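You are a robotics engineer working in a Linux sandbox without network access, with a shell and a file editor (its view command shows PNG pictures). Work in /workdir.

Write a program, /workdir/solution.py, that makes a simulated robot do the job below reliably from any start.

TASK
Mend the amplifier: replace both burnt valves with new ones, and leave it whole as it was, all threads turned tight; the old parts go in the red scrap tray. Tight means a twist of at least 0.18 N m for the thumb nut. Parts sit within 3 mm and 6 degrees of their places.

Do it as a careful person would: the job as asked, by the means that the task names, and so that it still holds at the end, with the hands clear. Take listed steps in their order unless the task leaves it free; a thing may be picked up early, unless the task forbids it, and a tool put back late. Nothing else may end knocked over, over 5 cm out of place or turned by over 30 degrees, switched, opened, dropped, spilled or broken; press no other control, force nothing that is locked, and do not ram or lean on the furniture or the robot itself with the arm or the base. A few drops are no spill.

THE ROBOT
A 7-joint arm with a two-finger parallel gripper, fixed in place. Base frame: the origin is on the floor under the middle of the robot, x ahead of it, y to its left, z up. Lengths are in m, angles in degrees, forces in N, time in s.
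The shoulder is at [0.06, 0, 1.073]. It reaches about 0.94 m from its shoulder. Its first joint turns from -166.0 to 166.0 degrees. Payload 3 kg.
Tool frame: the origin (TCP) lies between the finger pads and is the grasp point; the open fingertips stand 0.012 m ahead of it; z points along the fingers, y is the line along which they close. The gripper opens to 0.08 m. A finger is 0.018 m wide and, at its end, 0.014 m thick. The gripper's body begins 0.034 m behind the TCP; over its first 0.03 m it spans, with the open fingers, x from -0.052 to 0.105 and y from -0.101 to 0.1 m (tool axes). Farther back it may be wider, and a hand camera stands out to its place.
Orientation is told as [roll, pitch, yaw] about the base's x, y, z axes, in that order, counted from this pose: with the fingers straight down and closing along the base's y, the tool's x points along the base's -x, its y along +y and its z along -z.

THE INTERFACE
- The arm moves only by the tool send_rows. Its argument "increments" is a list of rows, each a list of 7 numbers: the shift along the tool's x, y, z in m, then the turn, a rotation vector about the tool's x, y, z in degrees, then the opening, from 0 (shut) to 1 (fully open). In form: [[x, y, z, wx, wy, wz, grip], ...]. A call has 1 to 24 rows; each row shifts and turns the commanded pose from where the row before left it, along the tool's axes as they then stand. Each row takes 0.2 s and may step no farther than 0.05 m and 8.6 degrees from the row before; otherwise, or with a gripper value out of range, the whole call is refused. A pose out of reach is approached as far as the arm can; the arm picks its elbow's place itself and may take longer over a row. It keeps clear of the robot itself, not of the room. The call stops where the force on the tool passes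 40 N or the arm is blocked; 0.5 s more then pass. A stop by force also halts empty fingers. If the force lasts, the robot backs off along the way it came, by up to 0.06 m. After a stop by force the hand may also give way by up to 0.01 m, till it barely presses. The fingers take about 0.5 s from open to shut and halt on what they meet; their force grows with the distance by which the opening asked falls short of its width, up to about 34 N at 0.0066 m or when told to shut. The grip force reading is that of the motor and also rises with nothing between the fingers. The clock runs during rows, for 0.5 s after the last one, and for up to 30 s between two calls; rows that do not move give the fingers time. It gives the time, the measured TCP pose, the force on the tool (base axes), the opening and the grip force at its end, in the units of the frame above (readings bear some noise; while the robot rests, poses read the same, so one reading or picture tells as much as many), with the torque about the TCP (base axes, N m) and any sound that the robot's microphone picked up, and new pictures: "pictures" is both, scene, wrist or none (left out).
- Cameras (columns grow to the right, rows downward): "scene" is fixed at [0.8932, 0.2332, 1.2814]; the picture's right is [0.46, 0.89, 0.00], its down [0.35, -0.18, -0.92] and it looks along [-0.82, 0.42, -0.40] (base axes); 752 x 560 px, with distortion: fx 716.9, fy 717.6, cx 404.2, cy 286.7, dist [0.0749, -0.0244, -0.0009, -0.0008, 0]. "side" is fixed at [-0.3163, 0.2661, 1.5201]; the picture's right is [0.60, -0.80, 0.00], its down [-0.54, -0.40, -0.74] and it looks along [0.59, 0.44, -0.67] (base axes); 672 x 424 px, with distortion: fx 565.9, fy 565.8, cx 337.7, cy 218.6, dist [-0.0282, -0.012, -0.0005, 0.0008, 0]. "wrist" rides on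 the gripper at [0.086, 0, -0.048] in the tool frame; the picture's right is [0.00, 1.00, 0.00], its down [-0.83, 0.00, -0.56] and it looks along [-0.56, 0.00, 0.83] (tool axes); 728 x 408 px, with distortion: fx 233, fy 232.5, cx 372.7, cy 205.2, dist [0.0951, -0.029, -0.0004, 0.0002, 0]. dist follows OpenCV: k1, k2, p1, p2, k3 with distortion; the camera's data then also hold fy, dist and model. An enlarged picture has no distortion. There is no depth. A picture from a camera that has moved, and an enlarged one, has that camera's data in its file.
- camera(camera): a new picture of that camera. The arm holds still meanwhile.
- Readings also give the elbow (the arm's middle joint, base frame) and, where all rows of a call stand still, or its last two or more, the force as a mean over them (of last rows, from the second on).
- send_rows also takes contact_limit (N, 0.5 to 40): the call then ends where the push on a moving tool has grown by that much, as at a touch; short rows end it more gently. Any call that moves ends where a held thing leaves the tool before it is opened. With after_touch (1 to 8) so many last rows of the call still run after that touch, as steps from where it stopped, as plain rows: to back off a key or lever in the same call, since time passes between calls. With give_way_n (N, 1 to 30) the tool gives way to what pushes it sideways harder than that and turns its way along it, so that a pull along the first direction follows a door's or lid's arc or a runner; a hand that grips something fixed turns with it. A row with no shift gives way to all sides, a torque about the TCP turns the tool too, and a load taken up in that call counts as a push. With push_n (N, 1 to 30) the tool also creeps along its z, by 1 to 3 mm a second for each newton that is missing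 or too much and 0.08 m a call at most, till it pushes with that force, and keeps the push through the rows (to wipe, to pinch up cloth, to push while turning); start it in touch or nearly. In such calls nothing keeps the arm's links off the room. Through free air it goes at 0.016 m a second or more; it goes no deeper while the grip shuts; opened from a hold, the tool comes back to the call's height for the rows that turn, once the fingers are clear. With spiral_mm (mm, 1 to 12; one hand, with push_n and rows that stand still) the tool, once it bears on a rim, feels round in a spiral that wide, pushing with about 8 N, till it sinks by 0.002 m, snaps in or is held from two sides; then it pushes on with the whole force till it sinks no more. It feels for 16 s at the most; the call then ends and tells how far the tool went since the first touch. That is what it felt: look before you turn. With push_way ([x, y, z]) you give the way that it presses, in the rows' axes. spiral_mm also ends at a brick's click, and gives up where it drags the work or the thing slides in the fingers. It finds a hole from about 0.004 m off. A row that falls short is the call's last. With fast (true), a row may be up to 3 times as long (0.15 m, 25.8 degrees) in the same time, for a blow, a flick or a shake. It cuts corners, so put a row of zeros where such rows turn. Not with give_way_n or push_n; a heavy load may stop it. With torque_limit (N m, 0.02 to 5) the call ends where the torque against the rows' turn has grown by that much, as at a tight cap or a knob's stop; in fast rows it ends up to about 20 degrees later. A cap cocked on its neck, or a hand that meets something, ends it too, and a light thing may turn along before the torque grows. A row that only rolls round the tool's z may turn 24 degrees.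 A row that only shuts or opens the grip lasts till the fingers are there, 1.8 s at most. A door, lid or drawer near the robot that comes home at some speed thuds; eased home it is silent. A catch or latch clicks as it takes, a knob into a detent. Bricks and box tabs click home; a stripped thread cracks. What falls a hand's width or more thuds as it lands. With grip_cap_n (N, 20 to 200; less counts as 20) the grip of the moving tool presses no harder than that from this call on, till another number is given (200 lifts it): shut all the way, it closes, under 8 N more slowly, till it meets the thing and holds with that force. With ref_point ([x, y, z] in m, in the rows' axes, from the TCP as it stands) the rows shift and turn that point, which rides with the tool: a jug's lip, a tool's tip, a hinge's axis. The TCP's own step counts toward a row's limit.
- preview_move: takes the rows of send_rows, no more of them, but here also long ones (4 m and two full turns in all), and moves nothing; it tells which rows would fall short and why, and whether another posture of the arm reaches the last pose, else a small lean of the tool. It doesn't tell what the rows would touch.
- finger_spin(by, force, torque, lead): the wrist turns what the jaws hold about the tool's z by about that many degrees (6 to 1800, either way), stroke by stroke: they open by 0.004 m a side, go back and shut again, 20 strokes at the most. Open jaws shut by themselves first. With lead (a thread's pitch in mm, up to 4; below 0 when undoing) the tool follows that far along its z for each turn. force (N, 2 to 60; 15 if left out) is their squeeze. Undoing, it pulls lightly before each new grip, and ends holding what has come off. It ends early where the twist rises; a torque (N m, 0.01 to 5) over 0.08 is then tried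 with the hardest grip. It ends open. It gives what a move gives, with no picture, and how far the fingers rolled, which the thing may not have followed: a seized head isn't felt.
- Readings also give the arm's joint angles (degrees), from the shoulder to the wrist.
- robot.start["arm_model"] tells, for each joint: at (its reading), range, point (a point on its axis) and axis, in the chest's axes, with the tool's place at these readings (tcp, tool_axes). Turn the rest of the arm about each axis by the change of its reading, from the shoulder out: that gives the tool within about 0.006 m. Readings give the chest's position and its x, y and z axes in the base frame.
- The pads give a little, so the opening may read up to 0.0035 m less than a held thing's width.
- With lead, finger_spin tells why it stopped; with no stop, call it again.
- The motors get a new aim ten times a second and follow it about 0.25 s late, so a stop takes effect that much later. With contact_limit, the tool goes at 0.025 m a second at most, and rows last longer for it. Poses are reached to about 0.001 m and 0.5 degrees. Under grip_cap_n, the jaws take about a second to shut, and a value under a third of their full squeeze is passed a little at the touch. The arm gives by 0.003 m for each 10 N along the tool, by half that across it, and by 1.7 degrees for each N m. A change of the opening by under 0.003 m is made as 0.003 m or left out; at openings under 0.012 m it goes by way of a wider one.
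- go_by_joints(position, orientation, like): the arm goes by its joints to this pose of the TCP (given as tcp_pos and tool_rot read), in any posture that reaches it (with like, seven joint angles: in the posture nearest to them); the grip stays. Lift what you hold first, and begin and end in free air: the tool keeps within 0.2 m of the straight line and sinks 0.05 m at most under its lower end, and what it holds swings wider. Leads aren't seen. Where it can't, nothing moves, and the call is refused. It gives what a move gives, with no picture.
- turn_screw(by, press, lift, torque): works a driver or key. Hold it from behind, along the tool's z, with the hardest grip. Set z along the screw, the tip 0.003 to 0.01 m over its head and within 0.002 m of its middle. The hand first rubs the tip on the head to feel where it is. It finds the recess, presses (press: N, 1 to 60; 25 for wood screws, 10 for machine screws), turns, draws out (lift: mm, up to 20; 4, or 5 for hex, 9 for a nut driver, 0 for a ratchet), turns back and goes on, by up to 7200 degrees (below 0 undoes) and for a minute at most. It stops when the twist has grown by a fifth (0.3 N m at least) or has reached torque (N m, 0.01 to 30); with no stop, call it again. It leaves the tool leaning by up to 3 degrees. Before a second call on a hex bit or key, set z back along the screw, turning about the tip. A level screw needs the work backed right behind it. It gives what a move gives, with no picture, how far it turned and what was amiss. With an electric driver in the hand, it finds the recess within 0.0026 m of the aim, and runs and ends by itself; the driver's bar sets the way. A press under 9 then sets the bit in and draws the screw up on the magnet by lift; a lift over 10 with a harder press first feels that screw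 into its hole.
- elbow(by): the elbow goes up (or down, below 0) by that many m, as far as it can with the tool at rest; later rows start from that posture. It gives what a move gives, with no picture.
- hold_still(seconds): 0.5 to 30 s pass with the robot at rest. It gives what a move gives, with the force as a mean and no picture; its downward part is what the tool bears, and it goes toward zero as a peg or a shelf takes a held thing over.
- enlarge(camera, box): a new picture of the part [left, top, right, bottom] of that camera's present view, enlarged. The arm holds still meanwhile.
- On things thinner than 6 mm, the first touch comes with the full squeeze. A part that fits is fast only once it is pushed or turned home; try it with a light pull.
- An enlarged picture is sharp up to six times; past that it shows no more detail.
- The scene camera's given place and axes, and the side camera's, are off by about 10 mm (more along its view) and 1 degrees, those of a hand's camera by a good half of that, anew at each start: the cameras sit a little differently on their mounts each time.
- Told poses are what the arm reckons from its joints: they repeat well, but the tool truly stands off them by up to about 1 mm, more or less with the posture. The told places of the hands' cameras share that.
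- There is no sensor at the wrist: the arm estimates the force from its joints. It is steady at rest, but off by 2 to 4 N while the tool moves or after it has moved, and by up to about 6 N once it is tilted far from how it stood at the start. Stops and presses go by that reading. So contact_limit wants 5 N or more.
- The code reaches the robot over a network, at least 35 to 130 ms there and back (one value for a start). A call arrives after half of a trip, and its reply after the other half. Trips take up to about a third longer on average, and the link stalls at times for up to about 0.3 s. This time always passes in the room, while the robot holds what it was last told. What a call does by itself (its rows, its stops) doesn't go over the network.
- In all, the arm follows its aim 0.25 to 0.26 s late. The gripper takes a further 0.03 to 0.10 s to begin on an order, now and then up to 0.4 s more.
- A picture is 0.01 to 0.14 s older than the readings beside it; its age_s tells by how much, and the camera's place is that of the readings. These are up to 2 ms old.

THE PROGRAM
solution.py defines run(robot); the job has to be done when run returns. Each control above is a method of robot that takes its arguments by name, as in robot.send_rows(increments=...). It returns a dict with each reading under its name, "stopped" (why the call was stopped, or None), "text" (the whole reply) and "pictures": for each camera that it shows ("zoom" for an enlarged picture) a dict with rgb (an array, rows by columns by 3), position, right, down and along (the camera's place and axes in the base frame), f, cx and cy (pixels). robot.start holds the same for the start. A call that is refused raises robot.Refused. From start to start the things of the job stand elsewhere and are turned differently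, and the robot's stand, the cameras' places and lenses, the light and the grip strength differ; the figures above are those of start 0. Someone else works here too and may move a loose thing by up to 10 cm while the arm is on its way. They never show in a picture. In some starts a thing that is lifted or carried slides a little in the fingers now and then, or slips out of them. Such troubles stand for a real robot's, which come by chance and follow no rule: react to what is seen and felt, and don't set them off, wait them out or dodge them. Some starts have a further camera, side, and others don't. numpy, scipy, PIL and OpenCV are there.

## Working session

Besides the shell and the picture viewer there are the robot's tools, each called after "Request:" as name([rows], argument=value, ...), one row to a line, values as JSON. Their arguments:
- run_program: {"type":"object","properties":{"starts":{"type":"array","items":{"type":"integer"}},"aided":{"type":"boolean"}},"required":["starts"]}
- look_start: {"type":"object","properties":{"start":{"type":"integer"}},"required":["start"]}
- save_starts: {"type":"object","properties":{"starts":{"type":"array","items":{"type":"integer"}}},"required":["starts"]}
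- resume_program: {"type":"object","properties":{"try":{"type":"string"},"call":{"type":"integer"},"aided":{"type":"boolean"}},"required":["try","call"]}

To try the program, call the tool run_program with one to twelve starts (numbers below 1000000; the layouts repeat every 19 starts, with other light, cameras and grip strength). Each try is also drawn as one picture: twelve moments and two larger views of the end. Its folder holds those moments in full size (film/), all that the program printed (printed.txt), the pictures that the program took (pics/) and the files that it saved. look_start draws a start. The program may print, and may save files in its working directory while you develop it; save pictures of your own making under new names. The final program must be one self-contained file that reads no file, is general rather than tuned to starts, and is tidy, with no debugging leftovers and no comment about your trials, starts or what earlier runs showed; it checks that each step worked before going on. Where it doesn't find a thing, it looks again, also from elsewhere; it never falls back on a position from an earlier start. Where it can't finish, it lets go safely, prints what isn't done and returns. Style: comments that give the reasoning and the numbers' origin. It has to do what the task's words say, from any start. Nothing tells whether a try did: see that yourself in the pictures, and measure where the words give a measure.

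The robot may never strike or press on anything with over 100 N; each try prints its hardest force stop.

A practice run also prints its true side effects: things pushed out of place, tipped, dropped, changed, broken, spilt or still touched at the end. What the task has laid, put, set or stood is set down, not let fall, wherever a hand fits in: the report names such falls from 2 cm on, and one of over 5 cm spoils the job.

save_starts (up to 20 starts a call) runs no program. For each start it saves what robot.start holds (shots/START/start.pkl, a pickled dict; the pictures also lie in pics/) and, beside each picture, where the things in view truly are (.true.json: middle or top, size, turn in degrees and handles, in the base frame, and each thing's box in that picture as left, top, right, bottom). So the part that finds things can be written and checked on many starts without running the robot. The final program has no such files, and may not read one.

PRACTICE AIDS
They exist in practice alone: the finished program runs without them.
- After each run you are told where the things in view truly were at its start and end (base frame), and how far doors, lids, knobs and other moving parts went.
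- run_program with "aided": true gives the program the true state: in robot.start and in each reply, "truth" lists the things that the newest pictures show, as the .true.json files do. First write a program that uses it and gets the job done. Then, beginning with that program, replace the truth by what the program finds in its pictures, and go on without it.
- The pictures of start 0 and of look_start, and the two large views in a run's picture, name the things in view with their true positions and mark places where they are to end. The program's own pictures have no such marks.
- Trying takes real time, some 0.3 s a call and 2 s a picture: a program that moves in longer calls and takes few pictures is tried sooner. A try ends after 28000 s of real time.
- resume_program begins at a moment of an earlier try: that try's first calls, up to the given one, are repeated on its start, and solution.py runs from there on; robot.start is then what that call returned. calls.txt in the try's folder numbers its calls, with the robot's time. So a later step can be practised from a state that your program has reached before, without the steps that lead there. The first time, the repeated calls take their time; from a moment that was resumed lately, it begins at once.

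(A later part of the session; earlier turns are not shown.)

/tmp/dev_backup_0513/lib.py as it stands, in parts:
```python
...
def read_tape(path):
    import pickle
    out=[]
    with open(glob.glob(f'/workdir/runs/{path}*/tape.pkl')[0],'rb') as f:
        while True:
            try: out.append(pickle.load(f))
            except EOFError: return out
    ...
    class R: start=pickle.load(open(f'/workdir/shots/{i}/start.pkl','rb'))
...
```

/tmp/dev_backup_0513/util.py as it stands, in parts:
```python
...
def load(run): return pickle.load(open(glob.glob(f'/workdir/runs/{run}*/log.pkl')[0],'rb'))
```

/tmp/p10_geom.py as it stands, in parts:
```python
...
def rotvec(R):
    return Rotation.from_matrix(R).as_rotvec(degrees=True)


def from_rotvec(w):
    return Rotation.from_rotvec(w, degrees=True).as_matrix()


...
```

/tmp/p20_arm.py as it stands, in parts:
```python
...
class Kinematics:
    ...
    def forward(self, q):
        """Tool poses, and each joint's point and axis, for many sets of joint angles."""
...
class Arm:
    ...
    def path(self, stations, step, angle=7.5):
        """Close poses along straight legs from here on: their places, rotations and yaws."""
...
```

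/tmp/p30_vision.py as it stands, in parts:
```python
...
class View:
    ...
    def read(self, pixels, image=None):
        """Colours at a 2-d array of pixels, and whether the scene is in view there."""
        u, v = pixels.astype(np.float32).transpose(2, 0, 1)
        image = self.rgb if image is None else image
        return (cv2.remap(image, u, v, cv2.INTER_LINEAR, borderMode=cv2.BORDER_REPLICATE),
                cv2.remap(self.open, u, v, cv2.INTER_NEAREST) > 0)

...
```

```bash
cd /workdir/dev; cat mock.py; cat ed.py; cp -r /workdir/dev/p*.py /tmp/ ; mkdir -p v3; cp p*.py v3/
```

```text
from lib import *
import traceback as _tb
LOG=[]
def say(*a):
    LOG.append(' '.join(str(np.round(x,2).tolist() if isinstance(x,(np.ndarray,np.floating,float)) else x) for x in a))
import lib; lib.say=say
class Bot:
    class Refused(Exception): pass
    def __init__(self,i):
        self.start=pickle.load(open(f'/workdir/shots/{i}/start.pkl','rb')); self.r=dict(self.start); self.n=0; self.short=0; self.rows=0
    def reply(self,p,R,opening,stopped=None,torque=0):
        j=self.job; lean,tw=lean_and_twist(R); tw=self.tw=wrap(tw,getattr(self,'tw',j.here()[6]))
        q,ok=j.kin.solve(p,R,tw); self.n+=1
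        return dict(tcp_pos=p,tool_rot=Rotation.from_matrix(R@FINGERS_DOWN).as_euler('xyz',degrees=True),**{'joint angles':q[0]},wrist_force=[0,0,0],torque=[0,0,torque],opening=opening,stopped=stopped,text='snap')
    def send_rows(self,increments,**k):
        j=self.job; p,R=j.p,j.R
        for r in increments:
            assert np.linalg.norm(r[:3])<=0.05 and np.linalg.norm(r[3:6])<=8.6 and 0<=r[6]<=1,r
            p=p+R@r[:3]; R=R@from_rotvec(r[3:6]); self.rows+=1
            self.tw=wrap(lean_and_twist(R)[1],getattr(self,'tw',j.here()[6]))
        o=increments[-1][6]*0.08
        if o<0.002 and j.grasp and not j.feeling: o=j.grasp.width-0.001
        return self.reply(p,R,o,torque=0.5)
    def hold_still(self,seconds): j=self.job; return self.reply(j.p,j.R,j.opening)
    def elbow(self,by): return self.hold_still(1)
    def finger_spin(self,by,force,torque,lead):
        j=self.job; return {**self.reply(j.p+(0.012 if by<0 else 0)*UP,j.R,0.025,'come off' if by<0 else 'twist'),'fingers rolled':900}
    def go_by_joints(self,position,orientation,like):
        LOG.append('BYJOINTS'); j=self.job; p=np.array(position); R=Rotation.from_euler('xyz',orientation,degrees=True).as_matrix()@FINGERS_DOWN
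        self.tw=j.station(p,R,np.array(like))[6]; return self.reply(p,R,j.opening)
class Mock(Job):
    feeling=False
    def picture(self,*a): return None
    def confirm(self,name): return True
    def lower(self,p,R,beyond=0):
        self.move(p,R); return 0.014 if self.feeling else 0.0
    def feel_top(self,*a):
        self.feeling=True; r=super().feel_top(*a); self.feeling=False; return r
    def measure(self,name,views,pose,rough=True):
        if is_valve(name) and not standing(pose): pose=resting('new',np.append(middle(name,pose)[:2],place(pose,VALVE_SKIN)[:,2].min()),rot_z(heading(pose[1][:,2]))@rot_y(92))
        if name=='nut' and not self.on_deck(pose[0]):
            t=angle_between(pose[1][:,2],UP); pose=resting('nut',np.append(pose[0][:2],self.scene.bench),rot_z(heading(pose[1][:,2]))@rot_y(0 if t<45 else 90 if t<135 else 180))
        return pose,1.0
    def check_tray(self,names):
        self.look(self.scene.poses['tray'][0],0.125,0.24,self.front(),88)
        for n in names: self.scene.poses[n]=self.measure(n,None,self.scene.poses[n])[0]
    def locate_mark(self,name):
        p,R=self.scene.poses[name]; a=self.rng.uniform(0,360); self.look(p,0.035,0.15,a,48); self.scene.poses[name]=p,rot_z(a); return True
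    def survey(self):
        self.rng=np.random.default_rng(self.i); P=self.P; amp=P['amp']; self.set_amp(amp); self.scene.poses.update(P)
        self.scene.clutter=[box(amp,[0.44,-0.25,0],[1.0,0.14,0.04]),box(amp,[-1,-0.22,0],[-0.19,0.4,0.04])]; self.scene.edge=-0.22
        az=self.kin.azimuth(amp[0]); self.travel(self.kin.shoulder*[1,1,0]+0.45*direction(az)+1.15*UP,down(az))
    def route(self,goal,worst=8.0):
        w=super().route(goal,worst)
        if w:
            p,R,t=self.path(w,0.012,6); g,ok=self.clearances(p,R,t); miss=np.sum(~ok[np.argmax(ok):])
            if miss: LOG.append('MISS%d'%miss)
        return w
    def grip(self,plan):
        R=chain(plan.start,plan.grasp.pose)[1]
        g=local(self.scene.frame,middle(plan.name,plan.goal))
        LOG.append('>%s c%.0f L%d%s%s'%(plan.name.replace(' ',''),plan.cost,angle_between(R[:,2],-UP),' end' if plan.grasp.width>0.07 else ' z%d'%(1000*plan.grasp.pose[0][2]) if is_valve(plan.name) and standing(plan.start) else '',' !' if self.caution<1 else '')+(' (%d,%d)'%tuple(1000*g[:2]) if plan.name=='holder' or plan.name in NEW and not standing(plan.goal) else ''))
        super().grip(plan)
def mock(i,change=None):
    del LOG[:]; b=Bot(i); j=Mock(b); b.job=j; j.i=i; j.P=pickle.load(open('/workdir/dev/layouts.pkl','rb'))[i]
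    if change: change(j)
    t=time.time()
    try: j.mend(); res='OK'
    except Exception as e: res='FAIL '+(str(e) if isinstance(e,GiveUp) else ' / '.join(l.strip() for l in _tb.format_exc().split('\n')[-6:] if '^' not in l))
    print(i,res,'%ds %dcalls'%(time.time()-t,b.n),' '.join(l for l in LOG if l[0]=='>' or l.split()[0][:4] in('MISH','MISS','BYJO','SHOR')),flush=True)
    return j
if __name__=='__main__':
    for i in map(int,sys.argv[1:]): mock(i)
import re,sys
def sub(fn,old,new,count=1):
    s=open(fn).read()
    assert s.count(old)>=1,(fn,'missing',old[:70])
    assert count!=1 or s.count(old)==1,(fn,'many',old[:70])
    open(fn,'w').write(s.replace(old,new))
def between(fn,a,b,new):
    s=open(fn).read(); i=s.index(a); j=s.index(b,i+1) if b else len(s)
    assert s.count(a)==1,(fn,'many',a)
    open(fn,'w').write(s[:i]+new+s[j:])
```

```bash
cd /workdir/dev; ALL=1 W=330 ./lg 031_start1 46 62; echo; ALL=1 W=330 ./lg 024_start77 46 62 | head -30
```

```text
#46 enlarge wrist [298,77,594,243]
#47 send_r 24r t83 [0.7829,0.2738,0.863] [0,0,51] F [0,0,0] Tz 0.03 o 0.0 18 q [26,56,-9,62,8,62,-34] 
#48 send_r 5r t85 [0.7905,0.2707,0.8619] [0,0,15] F [-1,1,0] Tz 0.02 o 0.0 18 q [28,59,-14,59,13,63,0] 
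#49 enlarge wrist [207,109,482,263]
@49 examine new 1 0.7213 [322.3046,8.5453,15.4653] 1.469
@49 PLAN nut 0.1082 [0.0,0.0,14.8] [0.0,0.0,-1.0] 26.0 goal [0.0,0.0,146.0]
#50 send_r 17r t97 [0.5615,0.4772,0.9366] [0,0,135] F [-1,-1,1] Tz -0.03 o 0.0444 0 q [38,33,7,91,-5,56,-89] 
#51 enlarge wrist [270,179,454,282]
@51 confirm nut 0.7567 [-0.0424,0.0938,-0.0236] -0.0
#52 send_r 19r contact=6.0 t101 [0.561,0.4776,0.8918] [0,0,135] F [-1,-2,0] Tz -0.08 o 0.0444 0 q [38,37,7,93,-5,51,-89] 
@52 lower [-0.3933,-0.0879,-0.1823]
#53 send_r 1r grip_ca=40.0 t103 [0.5614,0.4778,0.8923] [0,0,135] F [-1,-2,1] Tz 0.11 o 0.0251 34 q [38,37,7,92,-5,51,-89] 
#54 finger force=20 by=-1800 torque=1.0 lead=-0.8 t165 [0.5616,0.4783,0.8962] [0,0,-105] F [0,0,0] Tz 0.03 o 0.0394 0 q [10,46,42,90,-35,58,-192]  fingers rolled: -840.0 strokes: 6
@54 spin 4.2178
#55 send_r 1r t166 [0.5616,0.4783,0.8962] [0,0,-105] F [-1,-1,3] Tz 0.03 o 0.0253 34 q [10,46,42,90,-35,58,-192] 
#56 finger force=20 by=-1800 torque=1.0 lead=-0.8 t238 [0.5611,0.4777,0.901] [1,-1,-104] F [-1,1,-1] Tz -0.06 o 0.0394 0 q [8,46,46,90,-38,60,-191]  fingers rolled: -900.0 strokes: 6
@56 spin 9.0194
#57 send_r 1r t239 [0.5611,0.4777,0.901] [1,0,-104] F [-3,-2,8] Tz -0.05 o 0.0251 34 q [8,47,46,90,-38,60,-191] 
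#58 finger force=20 by=-1800 torque=1.0 lead=-0.8 t302 [0.5601,0.4783,0.9045] [0,1,155] F [0,0,0] Tz 0.07 o 0.0396 0 q [20,40,30,92,-24,55,-97] it turns too hard,or the strokes slip,at about 0.59 N m fingers rolled: -580.0 strokes: 6
@58 spin 12.5208
@58 MISHAP nut: it has not come off
#59 send_r 1r t303 [0.5601,0.4783,0.9045] [0,1,155] F [0,0,0] Tz 0.07 o 0.0497 0 q [20,40,30,92,-24,55,-97] 
#60 send_r 4r t305 [0.5597,0.4782,0.9496] [0,1,155] F [-1,0,-1] Tz -0.11 o 0.0497 0 q [19,36,31,91,-22,60,-98] 
#61 send_r 9r t307 [0.5417,0.5459,0.9974] [0,0,90] F [0,0,0] Tz 0.01 o 0.0497 0 q [33,38,22,76,-14,68,-34] 
#62 enlarge wrist [233,32,424,139]

#46 enlarge wrist [301,69,620,248]
#47 send_r 24r t89 [0.7852,0.2741,0.8646] [0,0,45] F [0,2,1] Tz -0.04 o 0.0 32 q [28,57,-13,61,12,63,-29] 
#48 send_r 4r t90 [0.7921,0.272,0.8641] [0,0,15] F [-1,2,-1] Tz -0.08 o 0.0 32 q [30,60,-17,58,16,64,-1] 
#49 enlarge wrist [203,102,498,267]
@49 examine new 1 0.6997 [322.6809,9.2075,15.2655] 1.2739
@49 PLAN nut 0.1074 [0.0,0.0,14.8] [0.0,0.0,-1.0] 26.0 goal [0.0,0.0,146.0]
#50 send_r 17r t102 [0.5608,0.4772,0.9377] [0,0,135] F [-1,1,0] Tz -0.06 o 0.0445 0 q [41,33,3,91,-2,56,-90] 
#51 enlarge wrist [271,176,474,291]
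@51 confirm nut 0.7271 [-0.3025,0.371,0.1342] -0.0
#52 send_r 20r contact=6.0 t107 [0.5615,0.4775,0.8924] [0,0,135] F [-1,2,0] Tz 0.24 o 0.0445 0 q [41,37,3,93,-2,51,-90] 
@52 lower [-0.4684,0.0026,-0.18]
#53 send_r 1r grip_ca=40.0 t109 [0.5616,0.4776,0.8925] [0,0,135] F [-2,2,1] Tz 0.2 o 0.0251 41 q [41,37,3,93,-2,51,-90] 
#54 finger force=20 by=-1800 torque=1.0 lead=-0.8 t171 [0.5619,0.4776,0.8959] [0,0,-105] F [0,2,-2] Tz -0.05 o 0.0394 0 q [11,45,41,90,-34,58,-192]  fingers rolled: -840.0 strokes: 6
@54 spin 3.3208
#55 finger force=20 by=-1800 torque=1.0 lead=-0.8 t244 [0.562,0.4774,0.9001] [1,0,-104] F [0,1,0] Tz -0.15 o 0.0401 0 q [8,46,45,90,-38,59,-191]  fingers rolled: -900.0 strokes: 6
@55 spin 7.5217
#56 finger force=20 by=-1800 torque=1.0 lead=-0.8 t313 [0.5617,0.4775,0.9029] [1,1,-162] F [1,2,0] Tz 0.02 o 0.0394 0 q [14,42,37,91,-30,56,-137]  fingers rolled: -661.0 strokes: 6
@56 spin 10.3246
#57 finger force=20 by=-1800 torque=1.0 lead=-0.8 t388 [0.5612,0.477,0.9095] [1,0,-103] F [0,1,0] Tz 0.08 o 0.0374 0 q [7,46,46,91,-38,60,-192]  fingers rolled: -960.0 strokes: 6
@57 spin 16.9226
@57 MISHAP nut: it has not come off
#58 send_r 1r t389 [0.5612,0.477,0.9095] [1,0,-103] F [0,1,0] Tz 0.07 o 0.0474 0 q [7,46,46,91,-38,60,-192] 
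#59 send_r 4r t390 [0.5608,0.4767,0.9546] [1,0,-103] F [-1,2,0] Tz -0.15 o 0.0474 0 q [6,42,49,90,-36,64,-193] 
#60 send_r 3r t392 [0.5304,0.4142,1.0027] [0,0,-120] F [-1,3,-1] Tz -0.08 o 0.0474 0 q [-6,27,54,105,-25,60,-183] 
#61 enlarge wrist [256,10,472,131]
#62 send_r 19r t396 [0.5385,0.4743,0.9793] [0,0,105] F [0,2,-2] Tz 0.02 o 0.0474 0 q [21,30,28,95,-16,60,-51] 
```

```bash
cd /workdir/dev; for d in ../runs/024* ../runs/026* ../runs/031*; do echo $(basename $d) $(grep -A1 "finger.*by=-" $d/log.txt | grep -o "rolled: [-0-9.]*\|spin [-0-9.]*\|come off\|too hard" | sed 's/rolled: //; s/spin /h/; s/\(\.[0-9]\)[0-9]*/\1/' | tr '\n' ' '); done; grep -h "come off" ../runs/024*/log.txt | head -3 | cut -c1-400
```

```text
024_start77 -840.0 h3.3 -900.0 h7.5 -661.0 h10.3 -960.0 h16.9 come off -350.0 h12.6
024_start80 -840.0 h1.1 -900.0 h2.8 come off -550.0 h7.5
024_start81 -890.0 h2.6 -900.0 h5.2 come off -540.0 h12.5
024_start82 -880.0 h3.3 -900.0 h6.3 come off -540.0 h13.1
024_start84 -850.0 h3.5 -900.0 h6.6 come off -720.0 h13.9
024_start85 -890.0 h2.9 -900.0 h6.2 come off -540.0 h11.9
024_start86 -870.0 h1.1 -900.0 h4.1 come off -540.0 h10.2
024_start88 -850.0 h3.8 -900.0 h8.6 come off -540.0 h16.3
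024_start90 -850.0 h3.5 -900.0 h7.0 come off -540.0 h13.9
024_start94 -840.0 h3.3 -900.0 h6.7 come off -540.0 h13.9
026_start5 -890.0 h1.6 -900.0 h4.2 come off -540.0 h10.4
026_start8 -850.0 h1.6 -900.0 h3.9 come off -720.0 h11.0
031_start0 -840.0 h1.5 -910.0 h5.0 come off -540.0 h11.3
031_start1 -840.0 h4.2 -900.0 h9.0 too hard -580.0 h12.5
031_start2 -850.0 h1.6 -900.0 h4.3 come off -540.0 h10.5
031_start3 -860.0 h3.1 -900.0 h6.4 come off -540.0 h12.6
031_start4 -840.0 h2.6 -910.0 h5.7 come off -540.0 h12.2
031_start6 -880.0 h3.3 -900.0 h6.3 come off -720.0 h14.2
031_start7 -870.0 h2.0 -900.0 h3.9 come off -540.0 h10.8
031_start9 -890.0 h3.3 -900.0 h6.6 come off -540.0 h12.9
MISHAP nut: it has not come off
#72 finger force=20 by=-1800 torque=1.0 lead=-0.8 t438 [0.5611, 0.4775, 0.9052] [0, 0, -100] F [-1, 2, -1] Tz -0.15 o 0.0234 41 q [5, 48, 50, 91, -41, 60, -194] it has come off its thread and is still held fingers rolled: -350.0 strokes: 5
#52 finger force=20 by=-1800 torque=1.0 lead=-0.8 t279 [0.5268, 0.5123, 0.9009] [1, 0, -95] F [0, 0, -1] Tz 0.04 o 0.0253 20 q [10, 48, 48, 91, -40, 59, -196] it has come off its thread and is still held fingers rolled: -550.0 strokes: 4
```

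```bash
cd /workdir/dev; ALL=1 W=260 ./lg 031_start0 186 215 | grep -v TRUTH; python3 -c "
import pickle,numpy as np
s=pickle.load(open('/workdir/shots/0/start.pkl','rb')); print(s['arm_model']['range'],s['arm_model']['at'])"
```

```text
#186 enlarge wrist [87,18,602,307]
@186 spot nut 1.0 [-22.4434,-64.6185,8.0]
#187 send_r 9r t477 [-0.0366,0.6307,0.8847] [0,0,150] F [1,0,0] Tz 0.05 o 0.0101 0 q [82,30,18,107,-13,45,-43] 
#188 enlarge wrist [245,24,416,120]
#189 send_r 9r t480 [0.0153,0.5367,0.8224] [0,0,-165] F [1,0,0] Tz -0.08 o 0.0101 0 q [70,25,23,129,-20,29,-86] 
#190 enlarge wrist [115,83,332,205]
@190 examine nut 0.8491 [-21.4393,-63.8505,6.9622] 179.9471
@190   tilt 180
@190 PLAN nut 50.7453 [-5.5,0.0,0.4737] [0.5,0.0,0.866] 26.0 goal [-45.9396,-116.4786,14.6101]
#191 send_r 22r t490 [0.0387,0.6159,0.7992] [0,-30,90] F [1,1,-2] Tz 0.24 o 0.044 0 q [95,36,-4,128,-4,-14,7] 
#192 enlarge wrist [261,148,488,275]
@192 confirm nut 0.9884 [-0.1719,1.4622,-0.1726] -0.0
#193 send_r 19r contact=6.0 t494 [0.0386,0.6185,0.7549] [0,-30,90] F [1,0,0] Tz 0.06 o 0.044 0 q [96,43,-4,124,-3,-17,7] 
@193 lower [0.0223,1.5841,0.5795]
#194 send_r 1r grip_ca=40.0 t496 [0.0386,0.6185,0.7549] [0,-30,90] F [1,0,-2] Tz 0.07 o 0.0244 34 q [96,43,-4,124,-3,-17,7] 
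#195 send_r 4r t497 [0.0388,0.6178,0.7991] [0,-30,90] F [1,0,-4] Tz 0.07 o 0.0235 34 q [96,36,-4,128,-4,-14,7] 
#196 send_r 23r t505 [0.0124,0.5655,0.8076] [-5,39,-127] F [2,1,-3] Tz 0.16 o 0.0235 33 q [113,40,0,125,70,-32,-197] stopped in row 23: the arm was blocked (arm near the robot's body)
@196 MISHAP amp: the arm bumped into something there
#197 send_r 17r t506 [0.0105,0.5721,0.8304] [-9,36,-134] F [1,0,-3] Tz 0.22 o 0.0235 34 q [112,37,0,120,88,-28,-210]  out of reach,approached as far as the arm can: row 2 (row 2: joint 7 at its end (1 is at the shoulder); short by 0.017 m and 4.0 degrees)
@197 SHORT 0 [0.0248,-0.0863,-0.3095] [112.2,36.8,0.5,119.7,87.6,-28.2,-209.9]
#198 send_r 16r t506 [0.0105,0.5721,0.8303] [-9,36,-134] F [0,0,-3] Tz 0.21 o 0.0235 34 q [112,37,0,120,88,-28,-210]  out of reach,approached as far as the arm can: row 1 (row 1: joint 7 at its end (1 is at the shoulder); short by 0.02 m and 5.0 degrees)
@198 SHORT 1 [0.0248,-0.0863,-0.3096] [112.2,36.8,0.5,119.7,87.5,-28.2,-209.9]
#199 send_r 11r t507 [0.0105,0.5721,0.8304] [-9,36,-134] F [0,0,-3] Tz 0.21 o 0.0235 34 q [112,37,0,120,88,-28,-210]  out of reach,approached as far as the arm can: row 1 (row 1: joint 7 at its end (1 is at the shoulder); short by 0.025 m and 0.0 degrees)
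@199 200 go_by_joints REFUSED it found no way there; nothing moved
#200 send_r 5r t508 [0.0105,0.5721,0.8304] [-9,36,-134] F [0,0,-3] Tz 0.22 o 0.0235 34 q [112,37,0,120,88,-28,-210]  out of reach,approached as far as the arm can: row 1 (row 1: joint 7 at its end (1 is at the shoulder); short by 0.0 m and 7.0 degrees)
#201 send_r 16r t509 [0.0105,0.5721,0.8304] [-9,36,-134] F [0,0,-3] Tz 0.22 o 0.0235 34 q [112,37,0,120,88,-28,-210]  out of reach,approached as far as the arm can: row 1 (row 1: joint 7 at its end (1 is at the shoulder); short by 0.02 m and 5.0 degrees)
@201 SHORT 2 [0.0248,-0.0863,-0.3095] [112.2,36.8,0.5,119.7,87.5,-28.2,-209.9]
#202 send_r 18r t510 [0.009,0.5739,0.8402] [-12,35,-137] F [0,-1,-3] Tz 0.25 o 0.0235 34 q [112,35,1,120,89,-28,-209]  out of reach,approached as far as the arm can: row 1 (row 1: joint 7 at its end (1 is at the shoulder); short by 0.008 m and 3.0 degrees)
@202 SHORT 0 [0.0096,-0.1023,-0.2997] [111.6,35.3,1.0,119.8,88.8,-27.8,-209.0]
#203 elbow by=0.031 t511 [0.009,0.5739,0.8402] [-12,35,-137] F [0,-1,-3] Tz 0.24 o 0.0235 34 q [112,35,1,120,89,-28,-209]  out of reach,approached as far as the arm can: row 1
#204 send_r 18r t511 [0.0096,0.5744,0.842] [-12,35,-138] F [1,0,-3] Tz 0.2 o 0.0235 34 q [114,35,-2,120,89,-26,-208]  out of reach,approached as far as the arm can: row 1 (row 1: joint 7 at its end (1 is at the shoulder); short by 0.016 m and 5.0 degrees)
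@204 SHORT 1 [0.0102,-0.1018,-0.2979] [113.8,34.9,-1.5,120.1,89.1,-26.2,-207.7]
#205 send_r 11r t512 [0.0096,0.5736,0.8462] [-12,35,-138] F [0,0,-3] Tz 0.24 o 0.0235 34 q [114,34,-1,120,90,-26,-209]  out of reach,approached as far as the arm can: row 1 (row 1: joint 7 at its end (1 is at the shoulder); short by 0.019 m and 0.0 degrees)
@205 206 go_by_joints REFUSED it found no way there; nothing moved
#206 send_r 5r t513 [0.0101,0.5734,0.846] [-12,35,-138] F [0,0,-3] Tz 0.19 o 0.0235 34 q [114,34,-1,120,90,-26,-209]  out of reach,approached as far as the arm can: row 1 (row 1: joint 7 at its end (1 is at the shoulder); short by 0.001 m and 7.0 degrees)
#207 elbow by=0.039 t514 [0.01,0.5733,0.8458] [-12,35,-138] F [0,1,-3] Tz 0.2 o 0.0235 34 q [114,34,-1,120,90,-26,-209]  out of reach,approached as far as the arm can: row 1
#208 send_r 17r t515 [0.0099,0.5734,0.8475] [-13,34,-139] F [1,0,-2] Tz 0.24 o 0.0235 34 q [113,34,-1,120,90,-26,-209]  out of reach,approached as far as the arm can: row 1 (row 1: joint 7 at its end (1 is at the shoulder); short by 0.017 m and 5.0 degrees)
@208 SHORT 2 [0.0105,-0.1028,-0.2924] [113.3,34.0,-1.1,120.3,90.3,-25.9,-208.7]
#209 elbow by=0.037 t516 [0.01,0.5734,0.8476] [-13,34,-139] F [1,0,-2] Tz 0.22 o 0.0235 34 q [113,34,-1,120,90,-26,-209]  out of reach,approached as far as the arm can: row 1
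#210 send_r 19r t517 [0.011,0.5749,0.8533] [-15,33,-142] F [1,0,-3] Tz 0.25 o 0.0235 34 q [98,34,15,120,88,-33,-210]  out of reach,approached as far as the arm can: row 1 (row 1: joint 6,7 at its end (1 is at the shoulder); short by 0.011 m and 3.0 degrees)
@210 SHORT 0 [-0.0062,-0.1149,-0.2866] [97.7,34.2,15.3,119.5,87.8,-32.6,-209.6]
#211 elbow by=0.042 t518 [0.0111,0.575,0.8536] [-15,33,-142] F [1,1,-3] Tz 0.19 o 0.0235 34 q [98,34,15,119,88,-33,-210]  out of reach,approached as far as the arm can: row 1
#212 send_r 19r t518 [0.0116,0.5763,0.8599] [-17,32,-146] F [0,-2,-3] Tz 0.3 o 0.0235 34 q [97,34,16,119,89,-32,-208]  out of reach,approached as far as the arm can: row 1 (row 1: joint 6,7 at its end (1 is at the shoulder); short by 0.01 m and 3.0 degrees)
@212 SHORT 1 [-0.0056,-0.1135,-0.28] [97.3,33.5,15.6,119.1,89.3,-32.5,-208.5]
#213 send_r 10r t519 [0.0118,0.5758,0.8698] [-18,32,-146] F [1,0,-2] Tz 0.27 o 0.0235 34 q [97,32,16,120,90,-32,-210]  out of reach,approached as far as the arm can: row 1 (row 1: joint 6,7 at its end (1 is at the shoulder); short by 0.013 m and 1.0 degrees)
@213 214 go_by_joints REFUSED it found no way there; nothing moved
#214 send_r 5r t520 [0.0113,0.5751,0.8712] [-18,32,-146] F [2,0,-2] Tz 0.24 o 0.0235 35 q [97,32,16,120,90,-32,-210]  out of reach,approached as far as the arm can: row 1 (row 1: joint 6,7 at its end (1 is at the shoulder); short by 0.0 m and 7.0 degrees)
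#215 elbow by=0.042 t521 [0.0113,0.5751,0.871] [-18,32,-146] F [2,0,-2] Tz 0.24 o 0.0235 33 q [97,32,16,120,90,-32,-210]  out of reach,approached as far as the arm can: row 1
[[-164.0, 164.0], [-99.0, 99.0], [-164.0, 164.0], [6.0, 174.0], [-164.0, 164.0], [-33.0, 179.0], [-209.0, 119.0]] [36.76, -17.47, 1.2, 132.69, 0.4, 64.8, 37.74]
```

```bash
cd /workdir/dev; python3 - <<'E'
import re,glob,numpy as np
for d in sorted(glob.glob('../runs/02[2-6]*')):
    try: L=open(d+'/log.txt').read()
    except: continue
    q=np.array([eval(m) for m in re.findall(r" q (\[[-0-9, ]*\])",L)])
    if len(q)<30: continue
    print(d[8:],'q6 min',q[:,5].min(),'n<10',(q[:,5]<10).sum(),'q5',q[:,4].min(),q[:,4].max(),'q3',q[:,2].min(),q[:,2].max(),'q7',q[:,6].min(),q[:,6].max(),'q4',q[:,3].min(),q[:,3].max(), 'SHORT',L.count('SHORT'))
E
```

```text
022_start39 q6 min 16 n<10 0 q5 -52 29 q3 -35 50 q7 -195 99 q4 45 128 SHORT 0
022_start42 q6 min -16 n<10 15 q5 -50 72 q3 -29 51 q7 -199 119 q4 39 152 SHORT 0
022_start43 q6 min -15 n<10 12 q5 -89 36 q3 -45 62 q7 -196 119 q4 66 145 SHORT 0
022_start44 q6 min -21 n<10 7 q5 -46 32 q3 -41 67 q7 -197 101 q4 48 166 SHORT 0
022_start45 q6 min 12 n<10 0 q5 -43 22 q3 -41 70 q7 -199 91 q4 97 145 SHORT 0
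022_start46 q6 min -15 n<10 13 q5 -40 63 q3 -39 51 q7 -194 116 q4 37 147 SHORT 0
022_start47 q6 min -20 n<10 19 q5 -111 92 q3 -44 70 q7 -193 119 q4 66 151 SHORT 0
022_start48 q6 min -2 n<10 6 q5 -38 39 q3 -41 43 q7 -194 104 q4 49 134 SHORT 0
023_start57 q6 min -21 n<10 19 q5 -49 77 q3 -41 62 q7 -199 119 q4 40 151 SHORT 0
023_start58 q6 min 7 n<10 1 q5 -66 24 q3 -26 54 q7 -194 110 q4 37 146 SHORT 0
023_start59 q6 min -12 n<10 12 q5 -43 70 q3 -31 47 q7 -198 110 q4 40 135 SHORT 0
023_start60 q6 min -18 n<10 8 q5 -73 68 q3 -33 73 q7 -201 119 q4 59 149 SHORT 0
023_start69 q6 min 10 n<10 0 q5 -67 67 q3 -18 69 q7 -200 108 q4 42 146 SHORT 0
023_start72 q6 min -12 n<10 16 q5 -89 64 q3 -50 50 q7 -195 110 q4 43 143 SHORT 0
024_start77 q6 min -12 n<10 9 q5 -65 63 q3 -22 55 q7 -195 116 q4 38 141 SHORT 0
024_start80 q6 min -14 n<10 9 q5 -64 64 q3 -39 54 q7 -196 119 q4 43 142 SHORT 0
024_start81 q6 min -33 n<10 30 q5 -106 136 q3 -44 64 q7 -209 119 q4 56 158 SHORT 2
024_start82 q6 min -5 n<10 6 q5 -125 57 q3 -34 73 q7 -197 119 q4 80 157 SHORT 0
024_start84 q6 min -5 n<10 10 q5 -45 97 q3 -28 54 q7 -193 116 q4 39 134 SHORT 0
024_start85 q6 min -17 n<10 17 q5 -115 27 q3 -46 68 q7 -192 119 q4 68 159 SHORT 0
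024_start86 q6 min -13 n<10 5 q5 -38 67 q3 -46 47 q7 -194 113 q4 46 143 SHORT 0
024_start88 q6 min -27 n<10 17 q5 -117 50 q3 -46 86 q7 -199 119 q4 57 158 SHORT 0
024_start90 q6 min -24 n<10 10 q5 -43 70 q3 -32 54 q7 -192 114 q4 40 134 SHORT 0
024_start94 q6 min -11 n<10 9 q5 -59 28 q3 -43 47 q7 -196 94 q4 37 140 SHORT 0
025_start8 q6 min 18 n<10 0 q5 -7 35 q3 -36 12 q7 -156 90 q4 37 128 SHORT 0
026_start5 q6 min -8 n<10 16 q5 -111 55 q3 -53 65 q7 -200 95 q4 56 154 SHORT 0
026_start8 q6 min -18 n<10 22 q5 -47 96 q3 -35 60 q7 -194 115 q4 40 146 SHORT 0
```

```bash
cd /workdir/dev; sed -n 1,60p lib.py; ALL=1 W=250 ./lg 024_start81 | grep -B4 -A3 SHORT | cut -c1-260
```

```text
import glob
exec(''.join(open(f).read() for f in sorted(glob.glob('/workdir/dev/p[0-8][0-9]_*.py'))))
import util, pickle, time, sys
def read_tape(path):
    import pickle
    out=[]
    with open(glob.glob(f'/workdir/runs/{path}*/tape.pkl')[0],'rb') as f:
        while True:
            try: out.append(pickle.load(f))
            except EOFError: return out
def tool_pose(r): return np.array(r['tcp_pos']),Rotation.from_euler('xyz',r['tool_rot'],degrees=True).as_matrix()@FINGERS_DOWN
def tape_views(tape,mount):
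    out={}
    for n,(name,k,r) in enumerate(tape):
        if n and 'tcp_pos' in r and name not in('camera','enlarge'): last=r
        if name in('camera','enlarge'):
            pic=list(r['pictures'].values())[0]
            out[n]=View(pic,mount).without(list(place(tool_pose(last),finger_points(last['opening']))),0.003)
    return out
def tape_truth(tape):
    out={}
    for name,k,r in tape:
        for t in r.get('truth') or []:
            out.setdefault(t['name'],[])
            if not any(u.get('centre')==t.get('centre') for u in out[t['name']]): out[t['name']].append({k:v for k,v in t.items() if k!='box'})
    return out
def overlay(view,pose,outlines,solids=(),reach=None,scale=1,im=None):
    if im is None:
        im=view.picture['rgb'].copy(); im[view.open==0]=im[view.open==0]//2+[0,0,60]
        im=cv2.resize(im,None,fx=scale,fy=scale,interpolation=cv2.INTER_CUBIC)
    for loop,*_ in outlines(local(pose,view.pose()[0])):
        pts=place(pose,subdivide(loop,0.002)); pts=pts[view.sees(pts,solids)]
        for u,v in (view.project(pts)+0.5)*scale-0.5:
            if 0<=u<im.shape[1]-1 and 0<=v<im.shape[0]-1: im[int(round(v)),int(round(u))]=(0,255,255)
    if reach:
        p,n,e,w=find_edges(view,pose,outlines,reach,solids,0.0)
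        for (u,v),ww in zip((e+0.5)*scale-0.5,w):
            if ww>0.2 and 0<=u<im.shape[1]-1 and 0<=v<im.shape[0]-1: im[int(round(v)),int(round(u))]=(0,255,0)
    return im
import os
def calibrated(run):
    tape=read_tape(run); mount=np.zeros(6); V=list(tape_views(tape,mount).values()); T=tape_truth(tape)
    b=T['retainer bar'][0]; true=(np.array(b['centre'])-0.134*UP,rot_z(b['yaw']))
    fn=f'/tmp/cal_{run}.pkl'
    if os.path.exists(fn): amp,m=pickle.load(open(fn,'rb')); mount+=m
    else:
        amp,share=fit(V[1:7],whole_amp_outlines,true,[0.02,0.02,0.02,0.03,0.03,5],[0.014,0.01,0.006,0.003,0.002,0.0015,0.001],assembled_solids(true),True)
        pickle.dump((amp,mount),open(fn,'wb'))
    return tape,V,T,amp
RUNS=['012_start%d'%i for i in (20,21,22,23,24,26,31,33,37)]+['011_start32']
def crop_overlay(view,pose,outlines,solids=(),half=0.06,W=360,centre=None,reach=None):
    c=place(pose,[0,0,0.029]) if centre is None else centre
    s=W/2/(half*view.scale(c)); im=overlay(view,pose,outlines,solids,reach,scale=s)
    u,v=((view.project(c)+0.5)*s).astype(int); u=int(np.clip(u,0,im.shape[1]));v=int(np.clip(v,0,im.shape[0]))
    return np.pad(im,((W//2,W//2),(W//2,W//2),(0,0)))[v:v+W,u:u+W]
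def layout(i,clutter=True):
    P=pickle.load(open('/workdir/dev/layouts.pkl','rb'))[i]
    class R: start=pickle.load(open(f'/workdir/shots/{i}/start.pkl','rb'))
    m=Handler(R); m.scene.poses=P; amp=P['amp']
    if clutter:
#177 send_r 1r t517 [0.3465,0.4722,0.7992] [0,60,-166] F [0,-1,3] Tz 0.27 o 0.0334 0 q [126,68,-42,124,85,-22,-172] 
#178 send_r 4r t519 [0.3465,0.4722,0.8439] [0,60,-166] F [-1,0,2] Tz 0.02 o 0.0334 0 q [127,62,-44,126,90,-22,-182] 
#179 elbow by=0.161 t520 [0.3466,0.4722,0.8438] [0,60,-166] F [-2,0,2] Tz 0.05 o 0.0334 0 q [116,54,-34,125,85,-33,-184]  out of reach,approached as far as the arm can: row 1
#180 send_r 23r t523 [0.3272,0.4926,0.8798] [-26,21,142] F [2,-1,1] Tz 0.14 o 0.0334 0 q [86,35,-10,106,132,-33,-209]  out of reach,approached as far as the arm can: row 12 (row 12: joint 6,7 at its end (1 is at the shoulder); short by 0.005 m and 6.
@180 SHORT 0 [0.0241,-0.0279,-0.0141] [85.8,34.7,-9.8,106.2,132.3,-32.6,-209.3]
#181 send_r 13r t524 [0.3246,0.4928,0.8792] [-26,18,139] F [-1,-1,1] Tz 0.17 o 0.0334 0 q [83,34,-8,105,136,-33,-209]  out of reach,approached as far as the arm can: row 2 (row 2: joint 6,7 at its end (1 is at the shoulder); short by 0.005 m and 5.0 
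@181 SHORT 1 [0.0215,-0.0277,-0.0147] [83.1,34.3,-7.6,105.3,135.5,-32.7,-209.0]
#182 send_r 9r t525 [0.3246,0.4918,0.8898] [-26,18,139] F [1,0,1] Tz 0.05 o 0.0334 0 q [83,33,-8,106,135,-33,-208]  out of reach,approached as far as the arm can: row 1 (row 1: joint 6,7 at its end (1 is at the shoulder); short by 0.014 m and 1.0 deg
#183 go_by_ positio=[0.303,0.521,1.1] orienta=[0.0,0.0,90.0] like=[64.978,3.423,0.0,109.908,-0.003,66.661,-25.026] t530 [0.3038,0.52,1.1002] [0,0,90] F [-2,-1,0] Tz -0.06 o 0.0334 0 q [66,4,-1,110,0,67,-25] 
#184 send_r 6r t532 [0.303,0.5217,0.8948] [0,0,90] F [0,-2,2] Tz 0.04 o 0.0334 0 q [64,19,1,122,0,40,-25] 
```

```bash
cd /workdir/dev; cat > t60.py <<'E'
from lib import *
import pickle
data=[]
for d in sorted(glob.glob('/workdir/runs/02[2-6]*'))+glob.glob('/workdir/runs/031_start0'):
    try: tape=read_tape(os.path.basename(d))
    except Exception: continue
    if len(tape)<60: continue
    kin=Kinematics(tape[0][2]); last=tape[0][2]
    for n,(name,k,r) in enumerate(tape[1:],1):
        if name in('camera','enlarge'): continue
        if name=='send_rows' and len(k['increments'])>=6 and set(k)=={'increments'}:
            data.append((os.path.basename(d),n,kin.__dict__,np.array(last['joint angles']),np.array(k['increments'])[:,:6],np.array(r['joint angles']),bool(r['stopped']) or 'out of reach' in r['text']))
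        last=r
pickle.dump(data,open('/tmp/moves.pkl','wb')); print(len(data))
E
time python3 t60.py
cat > t61.py <<'E'
from lib import *
data=pickle.load(open('/tmp/moves.pkl','rb'))
kin=Kinematics.__new__(Kinematics); kin.__dict__=data[0][2]
good=[d for d in data if not d[6]]
q0=np.array([d[3] for d in good]); q1=np.array([d[5] for d in good]); rows=np.zeros((len(good),24,6))
for i,d in enumerate(good): rows[i,:len(d[4])]=d[4]
nrow=np.array([len(d[4]) for d in good])
def sim(q0,rows,nrow,W=np.ones(7),k=np.zeros(7),rest=np.zeros(7),it=2):
    q=q0.copy(); p,R=kin.forward(q)[:2]
    for n in range(24):
        p=p+np.einsum('nij,nj->ni',R,rows[:,n,:3]); R=R@from_rotvec(rows[:,n,3:])
        for s in range(it):
            tcp,tool,points,axes=kin.forward(q)
            e=np.hstack([p-tcp,0.2*np.radians(rotvec(R@tool.transpose(0,2,1)))])
            J=np.concatenate([np.cross(axes,tcp[:,None]-points),0.2*axes],2); JT=J.transpose(0,2,1)
            inv=(W[:,None]*J)@np.linalg.inv(JT@(W[:,None]*J)+1e-4*np.eye(6))
            wish=np.radians(rest-q)*k*(n<nrow)[:,None]
            q=q+np.degrees(wish+np.einsum('nij,nj->ni',inv,e-np.einsum('nij,nj->ni',JT,wish)))
    return q
if __name__=='__main__':
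    mid=(kin.low+kin.high)/2
    for k in (0,0.002,0.005,0.01,0.02):
        e=np.abs(sim(q0,rows,nrow,k=k*np.ones(7),rest=mid)-q1).max(1); print(k,np.percentile(e,[50,75,90,97,99,100]).round(1))
E
time python3 t61.py
```

```text
1560
0 [  0.7   1.2   1.9   3.1  11.1 142.9]
0.002 [  0.8   1.4   2.5   4.   12.6 142.5]
0.005 [  1.3   2.7   4.7   7.4  13.6 142.1]
0.01 [  2.4   5.    8.5  13.2  23.2 141.8]
0.02 [  4.2   8.5  14.5  21.2  33.9 141.4]
real	0m2.848s
user	0m1.398s
sys	0m1.426s

real	0m1.668s
user	0m1.762s
sys	0m0.082s
```

```bash
cd /workdir/dev; cat > t62.py <<'E'
from t61 import *
pr=sim(q0,rows,nrow); e=np.abs(pr-q1).max(1)
for i in np.argsort(-e)[:16]: print(good[i][0],good[i][1],q0[i].round(),q1[i].round(),pr[i].round())
over=np.maximum(pr-kin.high,kin.low-pr).max(1); print('predicted over limit',np.sort(over)[-14:].round())
bad=[d for d in data if d[6]]
rows=np.zeros((len(bad),24,6))
for i,d in enumerate(bad): rows[i,:len(d[4])]=d[4]
pr=sim(np.array([d[3] for d in bad]),rows,np.array([len(d[4]) for d in bad]))
for d,p in list(zip(bad,pr))[:8]: print(d[0],d[1],d[3].round(),d[5].round(),p.round())
E
python3 t62.py
```

```text
024_start88 94 [ 21.  22.  31. 126. -87.  39. -59.] [-80.  51.  86. 142. -75.  24.  -3.] [ -27.   -2.   47.  143.   68.   18. -106.]
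024_start88 103 [ -45.   44.   40.  128. -105.   -6.   37.] [-54.  44.  70. 118. -50.  57. -33.] [  32.   52.  -40.   74. -146.  -65.   95.]
026_start5 150 [ 90.  26. -15. 133.  48.  12. -32.] [108.  32. -33. 129. -86.  53. -11.] [149.  77. -70. 136. -11.  13. -54.]
022_start47 265 [112.  24. -16. 149.  11. -13.  14.] [ 111.   25.  -42.  134. -103.   34.   -2.] [146.  70. -75. 143. -30. -10. -44.]
024_start81 131 [ 71.  -3. -18. 151. -57. -21. -25.] [-10.  56.  51. 143. -30. -33. -44.] [ 58.  42. -19. 133. -51. -65.  15.]
024_start82 126 [ 87.  14. -22. 151. -67.   1.  36.] [  25.   20.   38.  147. -106.   18.  118.] [  92.   19.  -26.  143. -112.    1.  136.]
024_start85 198 [109.  24. -17. 148.   2. -12.  18.] [ 111.   25.  -42.  134. -104.   35.   -2.] [145.  70. -77. 140. -44. -10. -32.]
023_start57 224 [ 69.  28.  18. 134.  62.  -6. -70.] [116.  38. -11. 111. -49.  84. -30.] [162.  64. -60. 115.  -7.  65. -58.]
022_start43 127 [118.  26. -17. 145.  17. -10.  11.] [119.  30. -44. 132. -79.  43. -20.] [145.  60. -71. 136. -38.  16. -43.]
026_start5 227 [117.  21. -27. 143. -22.   7.  17.] [128.  27. -39. 144. -33.  -0.  84.] [135.  29. -40. 145.  -2.  -1.  59.]
024_start82 187 [ 61.  13.   3. 150. -80.   6.  50.] [  32.   18.   32.  147. -106.   16.  119.] [  61.   16.    3.  146. -107.    8.  125.]
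022_start43 194 [ 84.  27.  16. 140.  29.  -9. -38.] [118.  35. -45. 129. -81.  45. -28.] [140.  59. -69. 133. -52.  22. -42.]
024_start90 117 [ 27.  34.  23. 109.  56.  19. -98.] [  15.   35.   12.  132.  -14.  -20. -186.] [   6.   37.   26.  132.   10.  -20. -211.]
024_start81 173 [  35.   37.   27.  119.   61.    6. -102.] [ 127.   61.  -44.  125.   90.  -22. -182.] [ 103.   49.  -21.  124.   80.  -43. -187.]
026_start5 128 [108.  20. -19. 142. -33.   9.  26.] [127.  26. -38. 144. -35.   1.  85.] [131.  27. -40. 145. -23.  -0.  75.]
022_start47 116 [116.  31. -14. 121.  14.  29. -43.] [126.  43. -40.  95.   8.  51.  89.] [133.  49. -50.  95.  19.  53.  83.]
predicted over limit [-13. -13. -12. -12. -11. -10.  -9.  -2.   2.   6.  10.  17.  32.  32.]
022_start47 52 [  36.   45.   63.   99.  -45.   64. -193.] [ 71.  45.  35.  97. -34.  48. -54.] [ 75.  49.  32.  95. -34.  45. -43.]
022_start47 75 [ 94.  42.   6. 100. -10.  39.   6.] [ 84.  46.  21.  96. -22.  42. -50.] [ 85.  45.  20.  96. -21.  42. -50.]
022_start48 51 [  -4.   44.   43.   84.  -33.   64. -194.] [ 27.  49.  21.  87. -21.  48. -65.] [ 27.  51.  20.  86. -21.  47. -64.]
023_start58 259 [ 52.  32.  -0. 118.  21.  26.  17.] [ 59.  19. -21. 140.   5.  22.  34.] [ 58.  19. -21. 140.   4.  22.  35.]
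023_start69 443 [ 24.   9.  30. 146. -10.  26. -12.] [ 10.  59.  22.  67. -25.  64. -98.] [ 10.  60.  22.  67. -26.  63. -98.]
023_start69 461 [ 10.  55.  22.  67. -24.  68. -99.] [ 11.  59.  21.  67. -24.  64. -99.] [ 11.  60.  21.  67. -25.  63. -98.]
023_start69 464 [ 10.  55.  22.  67. -23.  68. -99.] [ 11.  59.  21.  66. -24.  64. -99.] [ 11.  60.  20.  67. -24.  62. -98.]
023_start69 467 [  11.   54.   22.   67.  -23.   67. -100.] [ 11.  59.  20.  67. -24.  64. -99.] [ 11.  60.  20.  67. -24.  62. -99.]
```

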